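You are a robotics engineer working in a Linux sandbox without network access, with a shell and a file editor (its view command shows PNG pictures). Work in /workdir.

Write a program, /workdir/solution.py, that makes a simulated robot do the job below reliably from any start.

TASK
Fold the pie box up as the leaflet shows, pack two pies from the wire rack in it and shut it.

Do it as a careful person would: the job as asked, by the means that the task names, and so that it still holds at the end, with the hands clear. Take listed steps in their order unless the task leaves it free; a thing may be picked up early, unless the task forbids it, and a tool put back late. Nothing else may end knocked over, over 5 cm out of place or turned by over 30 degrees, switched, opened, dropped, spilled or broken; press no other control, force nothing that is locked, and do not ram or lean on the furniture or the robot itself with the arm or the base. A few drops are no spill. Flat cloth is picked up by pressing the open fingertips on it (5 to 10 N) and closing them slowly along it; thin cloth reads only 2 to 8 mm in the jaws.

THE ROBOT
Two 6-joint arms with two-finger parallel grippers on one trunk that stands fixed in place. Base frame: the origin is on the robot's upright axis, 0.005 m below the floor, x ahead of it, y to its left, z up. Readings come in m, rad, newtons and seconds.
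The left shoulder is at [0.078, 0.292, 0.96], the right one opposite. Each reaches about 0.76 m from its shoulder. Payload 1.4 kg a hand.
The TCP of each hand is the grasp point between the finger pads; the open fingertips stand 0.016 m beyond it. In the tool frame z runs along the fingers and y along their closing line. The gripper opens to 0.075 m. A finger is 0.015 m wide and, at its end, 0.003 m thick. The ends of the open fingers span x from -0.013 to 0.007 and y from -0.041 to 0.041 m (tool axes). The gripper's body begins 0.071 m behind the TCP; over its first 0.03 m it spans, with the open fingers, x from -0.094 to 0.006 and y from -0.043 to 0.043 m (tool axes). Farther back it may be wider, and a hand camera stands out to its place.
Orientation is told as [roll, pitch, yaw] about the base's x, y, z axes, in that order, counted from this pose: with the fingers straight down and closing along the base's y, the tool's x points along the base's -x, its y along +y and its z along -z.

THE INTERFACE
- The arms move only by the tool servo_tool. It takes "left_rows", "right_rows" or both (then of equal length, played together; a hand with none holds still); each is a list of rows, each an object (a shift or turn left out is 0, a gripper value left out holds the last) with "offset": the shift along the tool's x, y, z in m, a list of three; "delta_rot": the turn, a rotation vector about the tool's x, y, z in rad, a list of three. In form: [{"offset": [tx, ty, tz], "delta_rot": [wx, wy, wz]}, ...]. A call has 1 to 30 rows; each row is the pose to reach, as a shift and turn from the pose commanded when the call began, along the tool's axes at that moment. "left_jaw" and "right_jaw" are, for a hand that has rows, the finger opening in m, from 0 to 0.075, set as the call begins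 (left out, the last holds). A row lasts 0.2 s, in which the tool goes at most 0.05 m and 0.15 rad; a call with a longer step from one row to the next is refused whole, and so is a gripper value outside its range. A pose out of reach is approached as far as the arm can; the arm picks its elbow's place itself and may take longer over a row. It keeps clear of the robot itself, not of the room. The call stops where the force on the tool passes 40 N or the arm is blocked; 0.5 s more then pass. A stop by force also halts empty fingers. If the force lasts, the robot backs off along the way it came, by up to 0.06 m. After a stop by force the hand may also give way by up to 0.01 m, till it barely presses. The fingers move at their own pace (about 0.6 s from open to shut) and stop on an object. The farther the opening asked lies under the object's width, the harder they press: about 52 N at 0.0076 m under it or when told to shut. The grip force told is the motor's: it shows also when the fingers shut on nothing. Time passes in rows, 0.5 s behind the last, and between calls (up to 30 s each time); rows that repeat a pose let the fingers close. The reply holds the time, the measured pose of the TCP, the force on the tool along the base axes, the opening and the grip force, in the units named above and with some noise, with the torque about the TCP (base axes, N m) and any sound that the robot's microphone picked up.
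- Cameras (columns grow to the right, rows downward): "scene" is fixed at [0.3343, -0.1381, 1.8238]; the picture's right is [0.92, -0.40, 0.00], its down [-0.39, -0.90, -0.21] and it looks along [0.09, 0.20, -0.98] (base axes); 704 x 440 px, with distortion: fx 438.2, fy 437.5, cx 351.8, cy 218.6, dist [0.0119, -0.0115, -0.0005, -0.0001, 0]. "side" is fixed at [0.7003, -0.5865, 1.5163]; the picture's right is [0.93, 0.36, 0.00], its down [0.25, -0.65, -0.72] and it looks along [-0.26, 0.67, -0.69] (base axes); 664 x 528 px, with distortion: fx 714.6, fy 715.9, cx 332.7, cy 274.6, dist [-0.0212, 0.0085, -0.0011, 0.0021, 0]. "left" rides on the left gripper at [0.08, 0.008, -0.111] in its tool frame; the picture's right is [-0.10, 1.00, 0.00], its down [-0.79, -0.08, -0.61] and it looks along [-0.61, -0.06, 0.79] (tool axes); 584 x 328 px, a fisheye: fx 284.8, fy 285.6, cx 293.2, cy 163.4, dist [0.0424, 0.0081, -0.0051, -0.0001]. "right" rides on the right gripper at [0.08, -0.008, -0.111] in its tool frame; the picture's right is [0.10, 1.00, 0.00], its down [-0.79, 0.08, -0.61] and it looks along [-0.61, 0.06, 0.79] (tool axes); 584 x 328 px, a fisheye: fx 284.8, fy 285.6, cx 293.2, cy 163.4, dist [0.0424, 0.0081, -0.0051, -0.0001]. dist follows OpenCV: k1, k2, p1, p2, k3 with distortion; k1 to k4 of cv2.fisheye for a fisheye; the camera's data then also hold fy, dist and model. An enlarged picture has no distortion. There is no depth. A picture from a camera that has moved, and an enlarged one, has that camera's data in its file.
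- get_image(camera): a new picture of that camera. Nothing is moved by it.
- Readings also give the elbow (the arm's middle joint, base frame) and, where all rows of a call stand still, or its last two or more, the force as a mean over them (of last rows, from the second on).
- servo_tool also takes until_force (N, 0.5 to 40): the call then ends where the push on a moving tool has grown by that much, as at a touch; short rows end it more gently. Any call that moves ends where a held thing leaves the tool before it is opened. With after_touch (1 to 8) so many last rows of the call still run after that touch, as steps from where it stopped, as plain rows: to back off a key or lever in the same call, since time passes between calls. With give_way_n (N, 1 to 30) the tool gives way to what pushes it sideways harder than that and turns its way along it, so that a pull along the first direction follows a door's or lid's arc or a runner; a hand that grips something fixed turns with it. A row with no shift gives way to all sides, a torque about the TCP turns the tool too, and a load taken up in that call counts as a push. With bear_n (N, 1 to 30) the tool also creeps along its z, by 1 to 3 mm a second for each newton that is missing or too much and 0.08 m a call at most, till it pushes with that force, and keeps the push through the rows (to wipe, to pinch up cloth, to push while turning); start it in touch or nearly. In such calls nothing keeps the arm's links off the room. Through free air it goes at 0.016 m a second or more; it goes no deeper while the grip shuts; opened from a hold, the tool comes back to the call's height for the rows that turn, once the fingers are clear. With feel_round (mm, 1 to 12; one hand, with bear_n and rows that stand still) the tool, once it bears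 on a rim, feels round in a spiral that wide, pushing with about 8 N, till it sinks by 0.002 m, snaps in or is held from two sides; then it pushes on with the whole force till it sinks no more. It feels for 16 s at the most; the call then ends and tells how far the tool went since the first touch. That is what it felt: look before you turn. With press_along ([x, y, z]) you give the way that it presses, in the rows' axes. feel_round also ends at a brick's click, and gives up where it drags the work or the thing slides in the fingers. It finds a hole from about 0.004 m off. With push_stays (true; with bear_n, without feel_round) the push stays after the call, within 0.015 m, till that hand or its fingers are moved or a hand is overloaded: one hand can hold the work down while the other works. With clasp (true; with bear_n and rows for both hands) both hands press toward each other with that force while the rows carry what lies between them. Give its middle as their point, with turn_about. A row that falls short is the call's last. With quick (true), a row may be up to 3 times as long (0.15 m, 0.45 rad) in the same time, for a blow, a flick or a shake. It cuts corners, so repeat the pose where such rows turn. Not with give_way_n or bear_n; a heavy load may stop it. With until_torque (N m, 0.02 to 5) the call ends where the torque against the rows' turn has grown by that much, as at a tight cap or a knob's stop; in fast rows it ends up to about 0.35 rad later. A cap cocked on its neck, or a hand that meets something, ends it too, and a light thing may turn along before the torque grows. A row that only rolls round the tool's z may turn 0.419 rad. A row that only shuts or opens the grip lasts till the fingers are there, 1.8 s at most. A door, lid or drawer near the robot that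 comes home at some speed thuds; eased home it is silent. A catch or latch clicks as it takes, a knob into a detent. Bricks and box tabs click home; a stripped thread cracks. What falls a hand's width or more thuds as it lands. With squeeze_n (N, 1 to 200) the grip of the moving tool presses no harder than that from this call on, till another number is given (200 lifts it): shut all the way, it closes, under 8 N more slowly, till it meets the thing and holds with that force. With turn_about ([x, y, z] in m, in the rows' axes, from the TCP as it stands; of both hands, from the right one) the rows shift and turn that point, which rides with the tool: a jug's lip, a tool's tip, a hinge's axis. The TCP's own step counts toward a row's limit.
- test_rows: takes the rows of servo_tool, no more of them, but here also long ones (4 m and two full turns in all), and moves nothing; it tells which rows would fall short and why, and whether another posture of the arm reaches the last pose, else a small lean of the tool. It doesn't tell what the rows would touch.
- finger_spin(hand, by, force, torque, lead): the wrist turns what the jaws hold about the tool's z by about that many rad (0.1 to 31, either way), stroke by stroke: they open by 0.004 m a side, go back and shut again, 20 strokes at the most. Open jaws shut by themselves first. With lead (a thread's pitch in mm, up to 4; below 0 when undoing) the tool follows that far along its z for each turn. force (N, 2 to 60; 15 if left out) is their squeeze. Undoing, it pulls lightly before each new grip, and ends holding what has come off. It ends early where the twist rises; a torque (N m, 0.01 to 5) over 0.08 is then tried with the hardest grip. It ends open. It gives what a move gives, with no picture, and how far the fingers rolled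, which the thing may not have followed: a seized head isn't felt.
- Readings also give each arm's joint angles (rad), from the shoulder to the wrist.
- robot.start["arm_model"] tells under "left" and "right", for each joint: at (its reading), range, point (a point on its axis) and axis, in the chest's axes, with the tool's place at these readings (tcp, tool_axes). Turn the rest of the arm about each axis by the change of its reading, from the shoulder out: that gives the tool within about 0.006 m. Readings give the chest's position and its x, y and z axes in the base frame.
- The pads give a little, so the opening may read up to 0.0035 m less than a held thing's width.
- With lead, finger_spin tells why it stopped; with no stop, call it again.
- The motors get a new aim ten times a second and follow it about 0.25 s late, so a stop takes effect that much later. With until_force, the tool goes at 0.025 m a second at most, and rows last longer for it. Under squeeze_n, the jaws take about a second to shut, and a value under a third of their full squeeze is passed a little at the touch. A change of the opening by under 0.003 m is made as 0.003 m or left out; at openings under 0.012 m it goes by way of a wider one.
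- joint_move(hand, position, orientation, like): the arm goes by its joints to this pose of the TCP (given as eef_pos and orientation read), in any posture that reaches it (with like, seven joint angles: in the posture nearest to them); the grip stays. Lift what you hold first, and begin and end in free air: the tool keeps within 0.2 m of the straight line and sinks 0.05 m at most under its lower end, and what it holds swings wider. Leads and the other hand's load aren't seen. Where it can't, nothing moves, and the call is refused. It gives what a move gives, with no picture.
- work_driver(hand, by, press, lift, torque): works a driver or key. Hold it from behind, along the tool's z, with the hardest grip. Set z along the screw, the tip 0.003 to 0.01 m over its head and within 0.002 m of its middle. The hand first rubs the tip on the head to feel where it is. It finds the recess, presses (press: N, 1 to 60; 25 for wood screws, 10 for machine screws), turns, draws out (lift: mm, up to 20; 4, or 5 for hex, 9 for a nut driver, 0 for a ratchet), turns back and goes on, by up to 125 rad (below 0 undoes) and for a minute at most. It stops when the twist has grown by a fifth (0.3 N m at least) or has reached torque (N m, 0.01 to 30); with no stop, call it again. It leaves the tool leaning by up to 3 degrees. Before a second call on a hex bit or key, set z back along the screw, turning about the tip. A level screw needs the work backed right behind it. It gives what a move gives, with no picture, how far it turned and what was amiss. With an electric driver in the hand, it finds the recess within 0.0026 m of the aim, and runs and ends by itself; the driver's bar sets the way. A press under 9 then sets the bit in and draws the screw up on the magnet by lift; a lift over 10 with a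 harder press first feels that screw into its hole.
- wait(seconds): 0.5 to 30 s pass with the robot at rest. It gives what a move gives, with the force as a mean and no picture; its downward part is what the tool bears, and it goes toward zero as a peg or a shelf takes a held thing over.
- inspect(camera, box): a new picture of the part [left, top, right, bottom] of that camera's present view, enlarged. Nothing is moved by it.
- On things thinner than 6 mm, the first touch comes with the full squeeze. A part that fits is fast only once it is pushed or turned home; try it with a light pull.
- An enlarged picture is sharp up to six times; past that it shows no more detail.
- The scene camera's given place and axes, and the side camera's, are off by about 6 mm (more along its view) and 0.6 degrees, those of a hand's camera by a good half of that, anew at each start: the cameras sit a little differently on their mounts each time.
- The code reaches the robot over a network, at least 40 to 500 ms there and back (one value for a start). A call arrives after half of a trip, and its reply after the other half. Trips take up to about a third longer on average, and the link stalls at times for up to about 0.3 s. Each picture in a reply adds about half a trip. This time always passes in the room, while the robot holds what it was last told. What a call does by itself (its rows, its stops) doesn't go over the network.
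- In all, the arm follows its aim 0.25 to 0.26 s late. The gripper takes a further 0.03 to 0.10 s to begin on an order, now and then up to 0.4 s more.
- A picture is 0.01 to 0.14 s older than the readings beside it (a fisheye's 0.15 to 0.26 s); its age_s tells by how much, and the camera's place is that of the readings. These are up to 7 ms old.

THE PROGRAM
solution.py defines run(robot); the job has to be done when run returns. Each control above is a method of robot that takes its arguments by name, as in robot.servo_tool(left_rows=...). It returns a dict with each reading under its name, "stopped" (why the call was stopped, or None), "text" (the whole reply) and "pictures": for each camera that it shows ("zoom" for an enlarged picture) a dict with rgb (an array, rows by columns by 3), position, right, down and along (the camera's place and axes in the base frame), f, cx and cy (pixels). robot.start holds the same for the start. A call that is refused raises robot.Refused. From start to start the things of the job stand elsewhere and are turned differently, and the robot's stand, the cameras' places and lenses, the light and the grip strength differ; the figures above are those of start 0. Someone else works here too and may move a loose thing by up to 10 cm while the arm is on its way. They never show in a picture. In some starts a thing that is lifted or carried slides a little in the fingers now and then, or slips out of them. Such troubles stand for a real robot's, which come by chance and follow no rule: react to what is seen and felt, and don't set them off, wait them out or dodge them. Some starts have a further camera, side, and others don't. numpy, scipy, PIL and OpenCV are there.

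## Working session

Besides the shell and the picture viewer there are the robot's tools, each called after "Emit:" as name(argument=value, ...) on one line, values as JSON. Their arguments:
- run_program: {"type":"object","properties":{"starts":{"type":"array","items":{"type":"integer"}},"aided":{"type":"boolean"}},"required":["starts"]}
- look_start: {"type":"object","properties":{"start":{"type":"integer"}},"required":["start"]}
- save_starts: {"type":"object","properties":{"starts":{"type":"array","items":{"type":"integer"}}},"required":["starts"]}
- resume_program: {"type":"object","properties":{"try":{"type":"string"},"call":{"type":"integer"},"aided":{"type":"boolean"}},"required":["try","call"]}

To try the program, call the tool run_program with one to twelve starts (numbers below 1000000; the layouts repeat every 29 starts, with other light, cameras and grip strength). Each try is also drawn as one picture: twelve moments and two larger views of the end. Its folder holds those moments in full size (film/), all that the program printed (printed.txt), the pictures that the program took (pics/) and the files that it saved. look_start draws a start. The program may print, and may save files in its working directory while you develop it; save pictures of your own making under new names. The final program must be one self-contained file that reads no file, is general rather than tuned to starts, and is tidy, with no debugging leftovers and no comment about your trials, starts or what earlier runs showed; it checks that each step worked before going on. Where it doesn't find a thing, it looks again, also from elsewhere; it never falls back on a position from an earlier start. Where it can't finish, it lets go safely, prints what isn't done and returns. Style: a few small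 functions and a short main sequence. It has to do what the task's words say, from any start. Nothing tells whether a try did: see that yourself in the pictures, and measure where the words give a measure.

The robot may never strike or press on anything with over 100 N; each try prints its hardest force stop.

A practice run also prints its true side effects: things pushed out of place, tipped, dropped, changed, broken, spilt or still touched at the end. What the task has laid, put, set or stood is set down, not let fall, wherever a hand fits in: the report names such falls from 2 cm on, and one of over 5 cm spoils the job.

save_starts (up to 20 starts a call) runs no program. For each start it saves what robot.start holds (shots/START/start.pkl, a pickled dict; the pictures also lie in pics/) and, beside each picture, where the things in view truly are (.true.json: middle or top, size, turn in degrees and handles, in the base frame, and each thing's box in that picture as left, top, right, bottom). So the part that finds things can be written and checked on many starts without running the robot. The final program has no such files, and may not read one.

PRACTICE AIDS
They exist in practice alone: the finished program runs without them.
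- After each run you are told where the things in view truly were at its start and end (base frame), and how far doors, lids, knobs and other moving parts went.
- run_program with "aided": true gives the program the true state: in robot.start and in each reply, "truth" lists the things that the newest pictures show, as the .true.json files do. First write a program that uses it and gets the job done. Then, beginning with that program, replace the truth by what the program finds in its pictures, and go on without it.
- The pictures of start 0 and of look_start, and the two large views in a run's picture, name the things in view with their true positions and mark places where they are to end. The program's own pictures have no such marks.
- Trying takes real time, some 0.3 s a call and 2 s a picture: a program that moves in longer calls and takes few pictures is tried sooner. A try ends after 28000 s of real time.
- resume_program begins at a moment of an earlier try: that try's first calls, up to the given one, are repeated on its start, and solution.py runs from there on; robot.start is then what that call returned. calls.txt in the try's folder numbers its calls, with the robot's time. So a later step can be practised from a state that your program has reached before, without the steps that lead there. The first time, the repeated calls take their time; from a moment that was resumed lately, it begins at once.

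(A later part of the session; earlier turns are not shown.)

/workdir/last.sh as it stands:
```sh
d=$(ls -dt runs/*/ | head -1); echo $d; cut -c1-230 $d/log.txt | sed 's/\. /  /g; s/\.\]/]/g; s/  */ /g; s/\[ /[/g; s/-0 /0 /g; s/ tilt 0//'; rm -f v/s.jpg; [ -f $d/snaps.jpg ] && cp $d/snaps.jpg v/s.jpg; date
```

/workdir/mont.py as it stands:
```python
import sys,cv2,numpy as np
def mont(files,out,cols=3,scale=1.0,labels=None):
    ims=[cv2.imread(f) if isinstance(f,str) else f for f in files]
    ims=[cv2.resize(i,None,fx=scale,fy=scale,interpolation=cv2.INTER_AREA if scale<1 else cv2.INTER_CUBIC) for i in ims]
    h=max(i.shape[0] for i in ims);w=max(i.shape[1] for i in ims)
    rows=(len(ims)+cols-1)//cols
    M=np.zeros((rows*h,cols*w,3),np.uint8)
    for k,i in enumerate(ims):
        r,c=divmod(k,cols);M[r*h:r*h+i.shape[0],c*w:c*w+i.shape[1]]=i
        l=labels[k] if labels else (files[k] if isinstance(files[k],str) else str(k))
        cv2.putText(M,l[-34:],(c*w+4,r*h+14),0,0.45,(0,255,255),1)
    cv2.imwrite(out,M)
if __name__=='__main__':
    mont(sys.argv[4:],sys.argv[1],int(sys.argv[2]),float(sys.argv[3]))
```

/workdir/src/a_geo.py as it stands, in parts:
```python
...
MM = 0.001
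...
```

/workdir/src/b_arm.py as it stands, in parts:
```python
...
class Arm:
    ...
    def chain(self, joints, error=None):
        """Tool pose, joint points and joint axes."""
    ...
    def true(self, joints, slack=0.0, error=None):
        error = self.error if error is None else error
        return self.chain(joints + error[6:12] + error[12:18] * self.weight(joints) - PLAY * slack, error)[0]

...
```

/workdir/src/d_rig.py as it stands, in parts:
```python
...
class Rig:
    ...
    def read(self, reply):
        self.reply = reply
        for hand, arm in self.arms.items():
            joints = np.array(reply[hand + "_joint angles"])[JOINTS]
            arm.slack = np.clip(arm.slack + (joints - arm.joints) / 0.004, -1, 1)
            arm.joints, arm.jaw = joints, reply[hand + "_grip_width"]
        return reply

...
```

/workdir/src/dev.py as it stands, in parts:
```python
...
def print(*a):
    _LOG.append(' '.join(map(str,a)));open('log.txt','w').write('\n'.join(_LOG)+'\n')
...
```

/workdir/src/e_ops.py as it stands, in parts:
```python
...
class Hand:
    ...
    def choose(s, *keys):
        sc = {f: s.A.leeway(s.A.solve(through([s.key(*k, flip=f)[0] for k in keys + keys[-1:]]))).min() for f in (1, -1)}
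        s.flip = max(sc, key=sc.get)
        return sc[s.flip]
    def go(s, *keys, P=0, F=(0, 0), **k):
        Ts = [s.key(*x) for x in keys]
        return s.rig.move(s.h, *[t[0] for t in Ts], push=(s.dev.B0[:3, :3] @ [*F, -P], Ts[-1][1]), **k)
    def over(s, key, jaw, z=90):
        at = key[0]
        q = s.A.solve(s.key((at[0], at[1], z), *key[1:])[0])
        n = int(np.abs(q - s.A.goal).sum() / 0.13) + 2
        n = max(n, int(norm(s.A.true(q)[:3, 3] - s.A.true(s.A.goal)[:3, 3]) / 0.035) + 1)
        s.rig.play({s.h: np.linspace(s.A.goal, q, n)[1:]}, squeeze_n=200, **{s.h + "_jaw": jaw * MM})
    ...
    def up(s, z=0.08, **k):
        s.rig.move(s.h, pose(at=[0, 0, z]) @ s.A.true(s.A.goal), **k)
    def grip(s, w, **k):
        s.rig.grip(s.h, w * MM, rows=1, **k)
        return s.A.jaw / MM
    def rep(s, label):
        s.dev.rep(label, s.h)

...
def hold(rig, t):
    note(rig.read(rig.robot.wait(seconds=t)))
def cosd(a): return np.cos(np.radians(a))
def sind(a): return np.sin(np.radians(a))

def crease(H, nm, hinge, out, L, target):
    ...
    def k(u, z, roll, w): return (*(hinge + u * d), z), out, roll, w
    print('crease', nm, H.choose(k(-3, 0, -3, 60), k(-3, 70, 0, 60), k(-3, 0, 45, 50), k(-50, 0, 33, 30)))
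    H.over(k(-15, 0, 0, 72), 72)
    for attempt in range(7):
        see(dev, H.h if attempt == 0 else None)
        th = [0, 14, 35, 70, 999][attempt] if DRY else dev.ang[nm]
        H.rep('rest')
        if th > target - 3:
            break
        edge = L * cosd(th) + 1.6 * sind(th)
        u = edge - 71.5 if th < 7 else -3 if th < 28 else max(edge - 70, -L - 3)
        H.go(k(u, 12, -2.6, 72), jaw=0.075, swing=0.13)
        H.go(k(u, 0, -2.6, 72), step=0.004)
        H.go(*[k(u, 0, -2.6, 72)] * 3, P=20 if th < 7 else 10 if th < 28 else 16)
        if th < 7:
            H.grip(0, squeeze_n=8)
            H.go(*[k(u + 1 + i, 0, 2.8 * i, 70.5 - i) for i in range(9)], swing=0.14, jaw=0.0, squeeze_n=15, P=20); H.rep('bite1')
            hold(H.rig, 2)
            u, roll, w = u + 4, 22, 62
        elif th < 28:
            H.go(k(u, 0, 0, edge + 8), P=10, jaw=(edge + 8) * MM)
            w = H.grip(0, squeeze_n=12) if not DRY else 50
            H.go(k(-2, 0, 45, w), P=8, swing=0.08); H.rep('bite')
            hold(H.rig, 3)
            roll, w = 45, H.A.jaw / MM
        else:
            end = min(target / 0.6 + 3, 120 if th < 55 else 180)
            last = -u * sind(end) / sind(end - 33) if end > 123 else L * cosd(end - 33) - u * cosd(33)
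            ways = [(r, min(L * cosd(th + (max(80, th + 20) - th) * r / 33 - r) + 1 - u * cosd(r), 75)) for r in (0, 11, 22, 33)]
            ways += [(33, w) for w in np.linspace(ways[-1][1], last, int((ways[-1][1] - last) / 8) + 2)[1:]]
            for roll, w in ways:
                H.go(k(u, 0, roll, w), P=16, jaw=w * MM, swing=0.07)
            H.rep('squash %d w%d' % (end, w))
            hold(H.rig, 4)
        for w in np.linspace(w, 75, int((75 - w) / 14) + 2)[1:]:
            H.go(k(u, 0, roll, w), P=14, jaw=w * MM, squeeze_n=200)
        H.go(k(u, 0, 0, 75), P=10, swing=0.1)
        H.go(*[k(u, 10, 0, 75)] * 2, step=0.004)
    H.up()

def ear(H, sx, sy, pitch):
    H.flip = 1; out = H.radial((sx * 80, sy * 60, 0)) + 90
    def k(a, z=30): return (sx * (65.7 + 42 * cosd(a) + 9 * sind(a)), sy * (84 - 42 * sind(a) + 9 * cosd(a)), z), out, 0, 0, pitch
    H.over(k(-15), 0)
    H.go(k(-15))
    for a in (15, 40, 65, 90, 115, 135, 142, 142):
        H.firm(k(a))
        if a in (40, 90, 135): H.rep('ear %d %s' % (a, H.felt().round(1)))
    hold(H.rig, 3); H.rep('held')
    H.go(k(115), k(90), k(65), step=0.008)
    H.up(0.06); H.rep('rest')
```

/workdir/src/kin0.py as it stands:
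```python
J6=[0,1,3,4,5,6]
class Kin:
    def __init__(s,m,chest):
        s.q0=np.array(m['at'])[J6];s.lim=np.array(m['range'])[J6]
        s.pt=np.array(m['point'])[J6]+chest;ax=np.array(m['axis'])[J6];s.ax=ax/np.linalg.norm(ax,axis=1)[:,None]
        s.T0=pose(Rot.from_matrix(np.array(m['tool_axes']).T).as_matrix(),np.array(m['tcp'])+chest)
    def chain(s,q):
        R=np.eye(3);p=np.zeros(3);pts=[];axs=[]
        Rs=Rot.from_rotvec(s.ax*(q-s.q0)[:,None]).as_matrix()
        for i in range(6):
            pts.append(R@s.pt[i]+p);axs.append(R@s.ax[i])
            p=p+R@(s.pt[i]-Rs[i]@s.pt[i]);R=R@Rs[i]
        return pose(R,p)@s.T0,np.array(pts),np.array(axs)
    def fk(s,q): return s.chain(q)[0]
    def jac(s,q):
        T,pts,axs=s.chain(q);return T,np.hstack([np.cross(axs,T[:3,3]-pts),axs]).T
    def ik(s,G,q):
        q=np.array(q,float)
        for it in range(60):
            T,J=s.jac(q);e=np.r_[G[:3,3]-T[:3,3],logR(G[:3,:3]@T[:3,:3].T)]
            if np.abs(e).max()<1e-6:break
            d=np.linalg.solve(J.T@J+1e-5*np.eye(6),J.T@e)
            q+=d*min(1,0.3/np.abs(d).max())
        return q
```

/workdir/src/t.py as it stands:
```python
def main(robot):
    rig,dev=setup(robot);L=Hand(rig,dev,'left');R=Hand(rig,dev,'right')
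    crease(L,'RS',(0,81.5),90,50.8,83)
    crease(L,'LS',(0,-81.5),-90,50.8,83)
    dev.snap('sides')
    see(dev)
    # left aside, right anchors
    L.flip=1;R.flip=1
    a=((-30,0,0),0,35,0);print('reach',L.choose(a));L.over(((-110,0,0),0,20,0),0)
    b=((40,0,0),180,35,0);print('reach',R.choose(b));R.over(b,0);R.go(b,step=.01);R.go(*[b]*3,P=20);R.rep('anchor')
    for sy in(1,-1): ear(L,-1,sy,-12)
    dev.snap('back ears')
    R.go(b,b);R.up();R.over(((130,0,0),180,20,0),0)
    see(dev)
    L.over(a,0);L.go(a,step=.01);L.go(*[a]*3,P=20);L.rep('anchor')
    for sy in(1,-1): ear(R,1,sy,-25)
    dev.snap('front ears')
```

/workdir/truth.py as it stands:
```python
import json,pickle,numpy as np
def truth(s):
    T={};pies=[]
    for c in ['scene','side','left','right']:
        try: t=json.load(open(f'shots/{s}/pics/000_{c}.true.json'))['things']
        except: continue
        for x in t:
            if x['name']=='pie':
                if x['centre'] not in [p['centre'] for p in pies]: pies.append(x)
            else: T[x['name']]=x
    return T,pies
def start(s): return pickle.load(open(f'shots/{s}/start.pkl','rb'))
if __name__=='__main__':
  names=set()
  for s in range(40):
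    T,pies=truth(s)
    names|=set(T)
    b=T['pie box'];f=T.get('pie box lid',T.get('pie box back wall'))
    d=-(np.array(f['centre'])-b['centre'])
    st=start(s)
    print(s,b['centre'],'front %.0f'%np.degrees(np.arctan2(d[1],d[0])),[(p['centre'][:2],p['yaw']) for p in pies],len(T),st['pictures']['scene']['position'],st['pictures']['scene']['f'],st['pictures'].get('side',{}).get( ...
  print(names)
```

Emit:
run_program(starts=[1], aided=true)

```text
start 1: the program ran to its end; ended at 219 s after 113 calls; force stops 0; side effects: none; picture: runs/030_start1/film.png
truly, at the start (base frame, m): pie box middle [0.352, 0.151, 0.725], turned 23.0 degrees; pie middle [0.383, -0.16, 0.751], turned -173.0 degrees; pie box inside top [0.351, 0.152, 0.726], turned 23.0 degrees; pie middle [0.471, -0.155, 0.751], turned -180.0 degrees; wire rack middle [0.427, -0.157, 0.73], turned 93.0 degrees; pie box inner wall middle [0.41, 0.01, 0.725], turned to -0.0 degrees (shut 90.0, open 0.0); pie box wall top middle [0.399, 0.036, 0.725], turned to -0.0 degrees (shut 90.0, open 0.0); pie box left front ear middle [0.289, 0.022, 0.725], turned to -0.0 degrees (shut 90.0, open 0.0); pie box back wall middle [0.315, 0.238, 0.725], turned to -0.0 degrees (shut 90.0, open 0.0); pie box left back ear middle [0.217, 0.197, 0.725], turned to 0.0 degrees (shut 90.0, open 0.0); pie box left side middle [0.253, 0.109, 0.725], turned to 0.0 degrees (shut 90.0, open 0.0); pie box front wall middle [0.388, 0.063, 0.725], turned to -0.0 degrees (shut 90.0, open 0.0); pie box lid middle [0.281, 0.321, 0.725], turned to 0.0 degrees (shut 90.0, open 0.0); pie box left lid wing middle [0.191, 0.287, 0.725], turned to 0.0 degrees (shut 90.0, open 0.0); pie box right back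 ear middle [0.415, 0.279, 0.725], turned to 0.0 degrees (shut 90.0, open 0.0); pie box right side middle [0.451, 0.192, 0.725], turned to -0.0 degrees (shut 90.0, open 0.0)
truly, at the end (base frame, m): pie box middle [0.25, 0.124, 0.725], turned 15.0 degrees; pie middle [0.383, -0.16, 0.751], turned -173.0 degrees; pie box inside top [0.249, 0.126, 0.727], turned 15.0 degrees; pie middle [0.471, -0.155, 0.751], turned -180.0 degrees; pie box left side middle [0.146, 0.097, 0.725], turned to 0.1 degrees (shut 90.0, open 0.0); pie box front wall middle [0.274, 0.033, 0.725], turned to 0.2 degrees (shut 90.0, open 0.0); pie box left front ear middle [0.17, 0.005, 0.725], turned to 0.5 degrees (shut 90.0, open 0.0); pie box wall top middle [0.281, 0.005, 0.725], turned to -0.0 degrees (shut 90.0, open 0.0); pie box back wall middle [0.226, 0.216, 0.725], turned to 0.0 degrees (shut 90.0, open 0.0); pie box right side middle [0.347, 0.15, 0.742], turned to 42.3 degrees (shut 90.0, open 0.0); pie box left back ear middle [0.122, 0.188, 0.725], turned to 0.1 degrees (shut 90.0, open 0.0); pie box inner wall middle [0.289, -0.023, 0.725], turned to -0.0 degrees (shut 90.0, open 0.0); pie box right front ear middle [0.371, 0.058, 0.742], turned to 0.0 degrees (shut 90.0, open 0.0); pie box right back ear middle [0.323, 0.241, 0.742], turned to 0.0 degrees (shut 90.0, open 0.0); wire rack middle [0.427, -0.157, 0.73], turned 93.0 degrees; pie box lid middle [0.203, 0.303, 0.725], turned to -0.0 degrees (shut 90.0, open 0.0)
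truly, parts that move: pie box inner wall turns from 90 (shut) to 0 (open) degrees: -0 at the start, -0 to -0 on the way, -0 at the end; pie box wall top turns from 90 (shut) to 0 (open) degrees: -0 at the start, -0 to -0 on the way, -0 at the end; pie box left front ear turns from 90 (shut) to 0 (open) degrees: -0 at the start, -0 to 0.5 on the way, 0.5 at the end; pie box back wall turns from 90 (shut) to 0 (open) degrees: -0 at the start, -0 to 0.1 on the way, 0 at the end; pie box left back ear turns from 90 (shut) to 0 (open) degrees: 0 at the start, 0 to 0.2 on the way, 0.1 at the end; pie box left side turns from 90 (shut) to 0 (open) degrees: 0 at the start, 0 to 0.1 on the way, 0.1 at the end; pie box front wall turns from 90 (shut) to 0 (open) degrees: -0 at the start, -0 to 0.4 on the way, 0.2 at the end; pie box lid turns from 90 (shut) to 0 (open) degrees: 0 at the start, -0.1 to 0 on the way, -0 at the end
```

```bash
cd /workdir && sh last.sh
```

```text
runs/030_start1/
crease RS 0.524111964327358
rest t=5 box [0 0 0] 0 | | l err [0 -1 0] F [-4 -6 1] jaw 72.0 0N
bite1 t=19 box [0 0 0] 0 | RS10 | l err [0 -8 -2] F [0 1 19] jaw 59.7 0N
rest t=27 box [0 7 0] 0 | | l err [-1 2 -2] F [1 3 -3] jaw 74.7 0N
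bite t=42 box [0 10 0] 1 | RS55 | l err [1 3 1] F [1 3 9] jaw 45.3 7N
rest t=55 box [0 9 0] 1 | RS27 | l err [-2 -1 -5] F [-1 0 -4] jaw 74.7 0N
bite t=70 box [1 13 0] 1 | RS77 | l err [1 2 2] F [1 0 11] jaw 38.1 8N
rest t=82 box [1 11 0] 1 | RS41 | l err [1 -1 -0] F [3 2 -3] jaw 75.0 0N
squash 120 w28 t=100 box [0 -13 0] 0 | RS64 | l err [-1 10 11] F [-1 1 22] jaw 31.8 20N
rest t=115 box [-1 -19 0] -1 | RS42 | l err [1 -1 -1] F [2 2 -2] jaw 75.0 0N
squash 120 w28 t=132 box [-2 -43 0] -2 | RS61 | l err [-1 11 11] F [-1 2 21] jaw 33.0 20N
rest t=147 box [-3 -48 0] -3 | RS42 | l err [0 0 -1] F [0 1 -4] jaw 75.0 0N
squash 120 w28 t=166 box [-7 -71 0] -5 | RS66 | l err [-1 10 11] F [0 1 22] jaw 32.7 20N
rest t=181 box [-8 -76 0] -6 | RS42 | l err [1 1 -0] F [0 0 -3] jaw 75.0 0N
squash 120 w28 t=199 box [-14 -100 0] -8 | RS61 | l err [0 10 11] F [2 1 23] jaw 33.6 22N
crease LS 0.6514348333762426
NOTE ["left hand out of reach, approached as far as the arm can: row 12 (row 12: the arm would meet the robot's body; short by 0.004 m and 0.0 rad)"]
EXC Trouble('short') [('run', 371), ('main', 491), ('crease', 439), ('over', 398), ('play', 281), ('note', 326)]
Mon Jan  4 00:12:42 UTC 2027
```

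```bash
cd /workdir
python3 - <<'E'
s=open('src/e_ops.py').read()
a=s.index("        edge = L * cosd(th)");b=s.index("def ear(")
s=s[:a]+'''        edge = L * cosd(th) + 1.6 * sind(th)
        if th < 7:
            u = L - 71.5
            H.go(k(u, 12, -2.6, 72), jaw=0.075)
            H.go(k(u, 0, -2.6, 72), step=0.004)
            H.go(*[k(u, 0, -2.6, 72)] * 3, P=20)
            H.grip(0, squeeze_n=8)
            H.go(*[k(u + 1 + i, 0, 2.8 * i, 70.5 - i) for i in range(9)], swing=0.14, jaw=0.0, squeeze_n=15, P=20); H.rep('bite1')
            H.go(*[k(u + 3, 8, 20, 66)] * 3, k(u, 12, 0, 72), jaw=0.075, squeeze_n=200, swing=0.13)
        elif th < 60:
            H.go(k(-8, 8, 0, edge + 16), jaw=(edge + 16) * MM, swing=0.13)
            H.go(*[k(-4, 0, 0, edge + 8)] * 3, P=8, jaw=(edge + 8) * MM)
            w = H.grip(0, squeeze_n=12) if not DRY else edge; H.rep('shut')
            H.go(k(-2, 0, 48, w), P=7, swing=0.08)
            hold(H.rig, 2); H.rep('bite')
            w = H.A.jaw / MM
            back = 48 - 9 - (48 + np.degrees(np.arccos(min(w / L, 1)))) / 3
            H.go(k(-2, 1, max(back, 0), w), P=3, swing=0.13)
            H.go(*[k(-25 + w / 3, 8, max(back, 0), 60 + w / 4)] * 2, k(-30 + w / 2, 12, 0, 75), jaw=0.075, squeeze_n=200, swing=0.13)
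        else:
            u, end = -L - 2, 1.5 * target + 16
            H.go(k(u + 4, 8, 0, 75))
            H.go(*[k(u, 0, 0, 75)] * 3, P=16)
            H.go(k(u, 0, 15, 66), k(u, 0, 33, 57), P=16, jaw=0.057, swing=0.07)
            last = -u * sind(end) / sind(end - 33) - 3
            for w in np.linspace(57, last, 5)[1:]:
                H.go(k(u, 0, 33, w), P=16, jaw=w * MM)
            hold(H.rig, 4); H.rep('squash %d w%d' % (end, w))
            for w in np.linspace(last, 75, 5)[1:]:
                H.go(k(u, 0, 33, w), P=14, jaw=w * MM)
            H.go(k(u + 4, 10, 0, 75))
    H.up()

'''+s[b:]
open('src/e_ops.py','w').write(s)
s=open('src/t.py').read().replace("    L.over(a,0);L.go","    L.choose(a);L.over(a,0);L.go")
open('src/t.py','w').write(s)
E
python3 build.py 1 e_ops t
```

```text
crease RS 0.524111964327358
crease LS 0.44122553225525585
reach 0.6127921022266443
reach 0.34256400504564
dry calls 118
```

Emit:
run_program(starts=[1], aided=true)

```text
start 1: the program ran to its end; ended at 25 s after 10 calls; force stops 1, the hardest at 40 N; side effects: none; picture: runs/031_start1/film.png
truly, at the start (base frame, m): pie box middle [0.352, 0.151, 0.725], turned 23.0 degrees; pie middle [0.383, -0.16, 0.751], turned -173.0 degrees; pie box inside top [0.351, 0.152, 0.726], turned 23.0 degrees; pie middle [0.471, -0.155, 0.751], turned -180.0 degrees; wire rack middle [0.427, -0.157, 0.73], turned 93.0 degrees; pie box inner wall middle [0.41, 0.01, 0.725], turned to -0.0 degrees (shut 90.0, open 0.0); pie box wall top middle [0.399, 0.036, 0.725], turned to -0.0 degrees (shut 90.0, open 0.0); pie box left front ear middle [0.289, 0.022, 0.725], turned to -0.0 degrees (shut 90.0, open 0.0); pie box back wall middle [0.315, 0.238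, 0.725], turned to -0.0 degrees (shut 90.0, open 0.0); pie box left back ear middle [0.217, 0.197, 0.725], turned to 0.0 degrees (shut 90.0, open 0.0); pie box left side middle [0.253, 0.109, 0.725], turned to 0.0 degrees (shut 90.0, open 0.0); pie box front wall middle [0.388, 0.063, 0.725], turned to -0.0 degrees (shut 90.0, open 0.0); pie box lid middle [0.281, 0.321, 0.725], turned to 0.0 degrees (shut 90.0, open 0.0); pie box left lid wing middle [0.191, 0.287, 0.725], turned to 0.0 degrees (shut 90.0, open 0.0); pie box right back ear middle [0.415, 0.279, 0.725], turned to 0.0 degrees (shut 90.0, open 0.0); pie box right side middle [0.451, 0.192, 0.725], turned to -0.0 degrees (shut 90.0, open 0.0)
truly, at the end (base frame, m): pie box middle [0.347, 0.15, 0.725], turned 22.0 degrees; pie middle [0.383, -0.16, 0.751], turned -173.0 degrees; pie box inside top [0.346, 0.151, 0.727], turned 22.0 degrees; pie middle [0.471, -0.155, 0.751], turned -180.0 degrees; pie box right side middle [0.445, 0.19, 0.729], turned to 9.5 degrees (shut 90.0, open 0.0); pie box right back ear middle [0.41, 0.277, 0.729], turned to 0.0 degrees (shut 90.0, open 0.0); pie box right front ear middle [0.481, 0.102, 0.729], turned to 0.0 degrees (shut 90.0, open 0.0); pie box front wall middle [0.382, 0.062, 0.725], turned to 0.0 degrees (shut 90.0, open 0.0); pie box back wall middle [0.311, 0.238, 0.725], turned to -0.0 degrees (shut 90.0, open 0.0); pie box wall top middle [0.393, 0.035, 0.725], turned to -0.0 degrees (shut 90.0, open 0.0); pie box inner wall middle [0.404, 0.009, 0.725], turned to -0.0 degrees (shut 90.0, open 0.0); pie box right lid wing middle [0.365, 0.36, 0.725], turned to 0.0 degrees (shut 90.0, open 0.0); wire rack middle [0.427, -0.157, 0.73], turned 93.0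 degrees; pie box left side middle [0.247, 0.109, 0.725], turned to 0.1 degrees (shut 90.0, open 0.0); pie box lid middle [0.277, 0.321, 0.725], turned to 0.0 degrees (shut 90.0, open 0.0); pie box left back ear middle [0.212, 0.197, 0.725], turned to 0.1 degrees (shut 90.0, open 0.0)
truly, parts that move: pie box inner wall turns from 90 (shut) to 0 (open) degrees: -0 at the start, -0 to -0 on the way, -0 at the end; pie box wall top turns from 90 (shut) to 0 (open) degrees: -0 at the start, -0 to -0 on the way, -0 at the end; pie box left front ear turns from 90 (shut) to 0 (open) degrees: -0 at the start, -0 to -0 on the way, 0 at the end; pie box back wall turns from 90 (shut) to 0 (open) degrees: -0 at the start, -0 to -0 on the way, -0 at the end; pie box left back ear turns from 90 (shut) to 0 (open) degrees: 0 at the start, 0 to 0.1 on the way, 0.1 at the end; pie box left side turns from 90 (shut) to 0 (open) degrees: 0 at the start, 0 to 0.1 on the way, 0.1 at the end; pie box front wall turns from 90 (shut) to 0 (open) degrees: -0 at the start, -0 to -0 on the way, 0 at the end; pie box lid turns from 90 (shut) to 0 (open) degrees: 0 at the start, 0 to 0 on the way, 0 at the end
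```

```bash
cd /workdir && sh last.sh
```

```text
runs/031_start1/
crease RS 0.524111964327358
rest t=5 box [0 0 0] 0 | | l err [0 -1 0] F [-4 -6 1] jaw 72.0 0N
bite1 t=19 box [0 0 0] 0 | RS10 | l err [0 -8 -2] F [0 1 19] jaw 59.7 0N
rest t=21 box [-2 -6 0] -1 | | l err [0 0 1] F [-4 -5 0] jaw 74.7 0N
NOTE ['stops so far: 1, the hardest at 40 N', 'stopped in row 3 (left hand): the force on the tool passed its limit at 40 N (the readings are from after the stop); the commanded pose is now the mea']
EXC Trouble('stopped in row 3 (left hand): the force on the tool passed its limit at 40 N (the readings are from after the stop); the commanded pose is now the measured one') [('run', 371), ('main', 492), ('crease', 457), ('go', 3
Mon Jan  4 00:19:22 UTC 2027
```

```bash
cd /workdir && cat cal1.py | head -30; cat truth.py; cat src/vis0.py; python3 - <<'E'
import mujoco;print(mujoco.__version__)
from truth import start,truth
import numpy as np
G={};exec(''.join(open(f'src/{f}.py').read() for f in ['a_geo','b_arm','c_cam']),G)
st=start(1);a=G['Arm']('left',st);np.set_printoptions(precision=4,suppress=True)
print(a.wrist,a.lengths,a.limits,a.foot);T,p,ax=a.chain(G['SQUARE']);print(T,p,ax)
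import json;print(json.dumps(json.load(open('shots/1/pics/000_scene.true.json')))[:1500])
E
```

```text
exec(open('src/base0.py').read());exec(open('src/kin0.py').read());exec(open('src/vis0.py').read())
from truth import *
from mont import mont
import warnings;warnings.simplefilter('ignore')
LOC={'pie box':(0,0),'pie box back wall':(-94.7,0),'pie box front wall':(94.8,0),'pie box lid':(-184.2,0),'pie box lid flap':(-269.1,0),'pie box wall top':(123.7,0),'pie box left side':(0,-107.2),'pie box right side':(0,107.2),'pie box left lid wing':(-187.2,-96.2),'pie box right lid wing':(-187.2,96.2),'pie box left back ear':(-94.2,-107.1),'pie box right back ear':(-94.2,107.1),'pie box left front ear':(95.1,-106.8),'pie box right front ear':(95.1,106.8),'pie box inner wall':(151.8,0)}
def truebox(s):
    T,_=truth(s);n=[k for k in LOC if k in T]
    a=np.array([complex(*LOC[k]) for k in n])/1000;b=np.array([complex(*T[k]['centre'][:2]) for k in n])
    r=np.sum((b-b.mean())*np.conj(a-a.mean()));r/=abs(r);o=b.mean()-r*a.mean()
    return pose(rz(np.degrees(np.angle(r))),[o.real,o.imag,(T['pie box']['centre'][2]+sum(T['pie box']['foot_top_z']))/3])
if __name__=='__main__':
  ims=[];res={}
  for s in[7,1,4]:
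    L=pickle.load(open(f'runs/006_start{s}/log.pkl','rb'));B=truebox(s)
    for i,(h,qq,r) in enumerate(L):
        c=r['pictures'][h];C=cam_pose(c)
        T,n,sd,H,e=fit_flat(c,inv(C)@B)
        Ct=B@inv(T)
        if h=='scene': print(s,h,n,sd,Ct[:3,3]-C[:3,3]);continue
        M=read_pose(r,h);Mt=Ct@inv(C)@M
        q=np.array(r[h+'_joint angles'])[J6]
        bad=np.abs(q-qq[1]).max()>0.05
        if s==7 and i%2: print(s,h,n,'%.2f'%sd,((Mt[:3,3]-M[:3,3])*1000).round(1),np.degrees(logR(M[:3,:3].T@Mt[:3,:3])).round(1),np.sign(qq[1]-qq[0]),bad)
        if bad and not res.get(('bad',s,h)): res[('bad',s,h)]=1;print('first bad',s,h,i,qq,q,r['text'][:200], r['stopped'])
        res.setdefault((s,h),[]).append((q,qq,M,C,T,H,n,B,bad))
        im=c['rgb'][...,::-1].copy()
        for p in e: cv2.circle(im,(int(p[0]),int(p[1])),1,(255,0,0),-1)
        if i%14==3: ims.append(im)
  pickle.dump(res,open('cal1.pkl','wb'));mont(ims,'v/a.jpg',3)
import json,pickle,numpy as np
def truth(s):
    T={};pies=[]
    for c in ['scene','side','left','right']:
        try: t=json.load(open(f'shots/{s}/pics/000_{c}.true.json'))['things']
        except: continue
        for x in t:
            if x['name']=='pie':
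                if x['centre'] not in [p['centre'] for p in pies]: pies.append(x)
            else: T[x['name']]=x
    return T,pies
def start(s): return pickle.load(open(f'shots/{s}/start.pkl','rb'))
if __name__=='__main__':
  names=set()
  for s in range(40):
    T,pies=truth(s)
    names|=set(T)
    b=T['pie box'];f=T.get('pie box lid',T.get('pie box back wall'))
    d=-(np.array(f['centre'])-b['centre'])
    st=start(s)
    print(s,b['centre'],'front %.0f'%np.degrees(np.arctan2(d[1],d[0])),[(p['centre'][:2],p['yaw']) for p in pies],len(T),st['pictures']['scene']['position'],st['pictures']['scene']['f'],st['pictures'].get('side',{}).get('position'),st['left_eef_pos'],st['right_eef_pos'])
  print(names)
HALF=[(-291,60.4),(-248,72.3),(-248,77),(-240.8,77),(-225.3,119.8),(-173.8,119.8),(-145,102),(-135.9,94.5),(-129,85),(-127.2,77),(-120.3,77),(-120.3,81.5),(-66,81.5),(-66,84.5),(-124.5,84.5),(-124.5,120.5),(-104.7,130.3),(-66,130.3),(-66,132.3),(66,132.3),(66,130.3),(104.7,130.3),(124.5,120.5),(124.5,84.5),(66,84.5),(66,82.7),(120.3,82.7),(120.3,79),(173.8,76),(173.8,62),(176.7,60),(176.7,29),(173.8,27.5)]
OUT=np.array(HALF+[(x,-y) for x,y in HALF[::-1]])/1000
def outline_samples(step=0.005):
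    P=[];N=[]
    for a,b in zip(OUT,np.roll(OUT,-1,0)):
        L=np.linalg.norm(b-a);m=(a+b)/2
        if L<0.008 or (0.08<abs(m[1])<0.086 and abs(m[0])<0.13): continue
        n=max(1,int(L/step));d=(b-a)/L
        for t in np.linspace(0.003,L-0.003,n) if n>1 else [L/2]: P.append([*(a+d*t),0.0016]);N.append([-d[1],d[0],0])
    return np.array(P),np.array(N)
OP,ON=outline_samples()
def cam_pose(c): return pose(Rot.from_matrix(np.array([c['right'],c['down'],c['along']]).T).as_matrix(),c['position'])
def ap(T,P): return np.asarray(P)@T[:3,:3].T+T[:3,3]
def pix(c,P):
    x,y,z=P[...,0],P[...,1],P[...,2];k=c.get('dist')
    if c.get('model')=='fisheye':
        r=np.hypot(x,y)+1e-9;t=np.arctan2(r,z);t2=np.minimum(t,1.4)**2
        s=t*(1+t2*(k[0]+t2*(k[1]+t2*(k[2]+t2*k[3]))))/r;x=x*s;y=y*s
    else:
        z=np.maximum(z,1e-3);x=x/z;y=y/z
        if k is not None:
            r=np.minimum(x*x+y*y,1.5);s=1+r*(k[0]+r*(k[1]+r*k[4]))
            x,y=x*s+2*k[2]*x*y+k[3]*(r+2*x*x),y*s+k[2]*(r+2*y*y)+2*k[3]*x*y
    return np.stack([c['cx']+c['f']*x,c['cy']+c.get('fy',c['f'])*y],-1)
def samp(im,uv):
    uv=uv.astype(np.float32);return cv2.remap(im,uv[...,0],uv[...,1],cv2.INTER_LINEAR,borderMode=cv2.BORDER_CONSTANT,borderValue=(np.nan,)*3)
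def fit_flat(c,T,verbose=False):
    # T: blank in camera
    L=np.log(cv2.GaussianBlur(c['rgb'].astype(np.float32),(0,0),0.7)+8)
    warm=L[...,0]-L[...,2]
    a=pix(c,ap(T,OP-ON*0.004));b=pix(c,ap(T,OP+ON*0.004))
    best=None
    for wz in np.radians([-6,-3,0,3,6]):
      W=np.array([[wx,wy,wz] for wx in np.radians(np.arange(-10,10.1,.7)) for wy in np.radians(np.arange(-10,10.1,.7))])
      Rs=Rot.from_rotvec(W).as_matrix()
      a=pix(c,ap(T,OP-ON*0.005)@Rs.transpose(0,2,1));b=pix(c,ap(T,OP+ON*0.005)@Rs.transpose(0,2,1))
      s=np.nansum(np.clip(np.minimum(samp(warm,b)-samp(warm,a),samp(L[...,2].copy(),a)-samp(L[...,2].copy(),b)),0,0.2),1)
      if best is None or s.max()>best[0]: best=(s.max(),Rs[s.argmax()])
    T=pose(best[1])@T
    B=cv2.GaussianBlur(c['rgb'][...,2].astype(np.float32),(0,0),0.7)
    for reach in[14,10,7,4,3,2.5]:
        p=pix(c,ap(T,OP));t=pix(c,ap(T,OP+np.cross(ON,[0,0,1])*1e-4))-p;t/=np.linalg.norm(t,axis=1)[:,None]
        n=np.c_[t[:,1],-t[:,0]];n*=np.sign(((pix(c,ap(T,OP+ON*1e-3))-p)*n).sum(1))[:,None]
        s=np.arange(-reach-2,reach+2.1,0.5);uv=p[:,None]+n[:,None]*s[None,:,None]
        v=samp(B,uv);gr=np.nan_to_num(v[:,2:-6]-v[:,6:-2]);s=s[4:-4]
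        k=np.clip(gr.argmax(1),1,len(s)-2);i=np.arange(len(k));g0,g1,g2=gr[i,k-1],gr[i,k],gr[i,k+1]
        off=s[k]+0.5*np.clip(0.5*(g0-g2)/np.minimum(g0-2*g1+g2,-1e-6),-1,1)
        e=p+n*off[:,None]
        wo=samp(warm,(e+n*5)[None])[0]-samp(warm,(e-n*3)[None])[0]
        ok=(g1>0.08*np.nanmax(np.nan_to_num(v),1))&(wo>0.06)
        for it in range(4):
            P=ap(T,OP);p=pix(c,P);r=((e-p)*n).sum(1)
            J=np.stack([((pix(c,P+1e-5*(np.eye(3)[j] if j<3 else np.cross(np.eye(3)[j-3],P)))-p)*n).sum(1)/1e-5 for j in range(6)],1)
            w=ok/(1+(r/(reach/5))**2)**(2 if reach<8 else 1)
            H=J.T@(J*w[:,None])+np.diag([1e4]*3+[1e2]*3)*(reach/4)**2
            d=np.linalg.solve(H,J.T@(w*r));T=pose(rv(d[3:]),d[:3])@T
    good=ok&(np.abs(r)<1)
    return T,good.sum(),r[good].std(),H,e[good]
3.10.0
[-0.044   0.     -0.1663] [0.0199 0.264  0.2523 0.0739] [[-2.5831 -1.5359  0.0349 -1.5359  0.0349 -2.0595]
 [ 3.0194  2.0595  3.0543  1.5359  3.1067  2.0595]] [0.0599 0.3001 0.96  ]
[[-1.      0.     -0.0001  0.2809]
 [ 0.      1.      0.      0.3001]
 [ 0.0001  0.     -1.      1.0437]
 [ 0.      0.      0.      1.    ]] [[0.0599 0.3001 0.9191]
 [0.0798 0.3001 0.96  ]
 [0.0799 0.3    1.224 ]
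 [0.325  0.3001 1.284 ]
 [0.3645 0.3001 1.21  ]
 [0.3249 0.3001 1.1747]] [[ 0.      0.     -1.    ]
 [ 0.      1.     -0.    ]
 [ 0.      1.      0.    ]
 [ 0.      1.     -0.    ]
 [ 1.     -0.     -0.0001]
 [ 0.0001 -0.      1.    ]]
{"time_s": 0.0, "things": [{"name": "pie box", "centre": [0.352, 0.151, 0.725], "size": [0.163, 0.138, 0.003], "yaw": 23.0, "tilt": 0, "foot_top_z": [0.723, 0.726], "box": [289, 177, 362, 256]}, {"name": "pie", "centre": [0.383, -0.16, 0.751], "size": [0.05, 0.094, 0.027], "yaw": -173.0, "tilt": 0, "foot_top_z": [0.737, 0.765], "box": [442, 249, 492, 285]}, {"name": "pie box inside", "top": [0.351, 0.152, 0.726], "size": [0.136, 0.101], "yaw": 23.0}, {"name": "pie", "centre": [0.471, -0.155, 0.751], "size": [0.05, 0.094, 0.027], "yaw": -180.0, "tilt": 0, "foot_top_z": [0.737, 0.765], "box": [467, 213, 494, 248]}, {"name": "wire rack", "centre": [0.427, -0.157, 0.73], "size": [0.122, 0.189, 0.014], "yaw": 93.0, "tilt": 0, "foot_top_z": [0.723, 0.737], "box": [431, 199, 494, 299]}, {"name": "pie box inner wall", "centre": [0.41, 0.01, 0.725], "handles": [[0.417, -0.006, 0.725]], "moves": "turns", "axis": [-0.92, -0.38, 0.0], "pivot": [0.4, 0.033, 0.725], "now": -0.0, "shut_open": [90.0, 0.0], "box": [383, 185, 412, 257]}, {"name": "pie box wall top", "centre": [0.399, 0.036, 0.725], "moves": "turns", "axis": [-0.92, -0.38, 0.0], "pivot": [0.398, 0.04, 0.725], "now": -0.0, "shut_open": [90.0, 0.0], "box": [379, 184, 387, 256]}, {"name": "pie box left front ear", "centre": [0.289, 0.022, 0.725], "handles": [[0.308, 0.005, 0.725]], "moves": "turns", "axis": [-0.92, -0.38, 0.0], "pivot": [0.278, 0.049, 0.725], "now": -0.0, "shut_open": [90.0, 0.0], "box": [351, 257, 382, 280]}, {"n
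```

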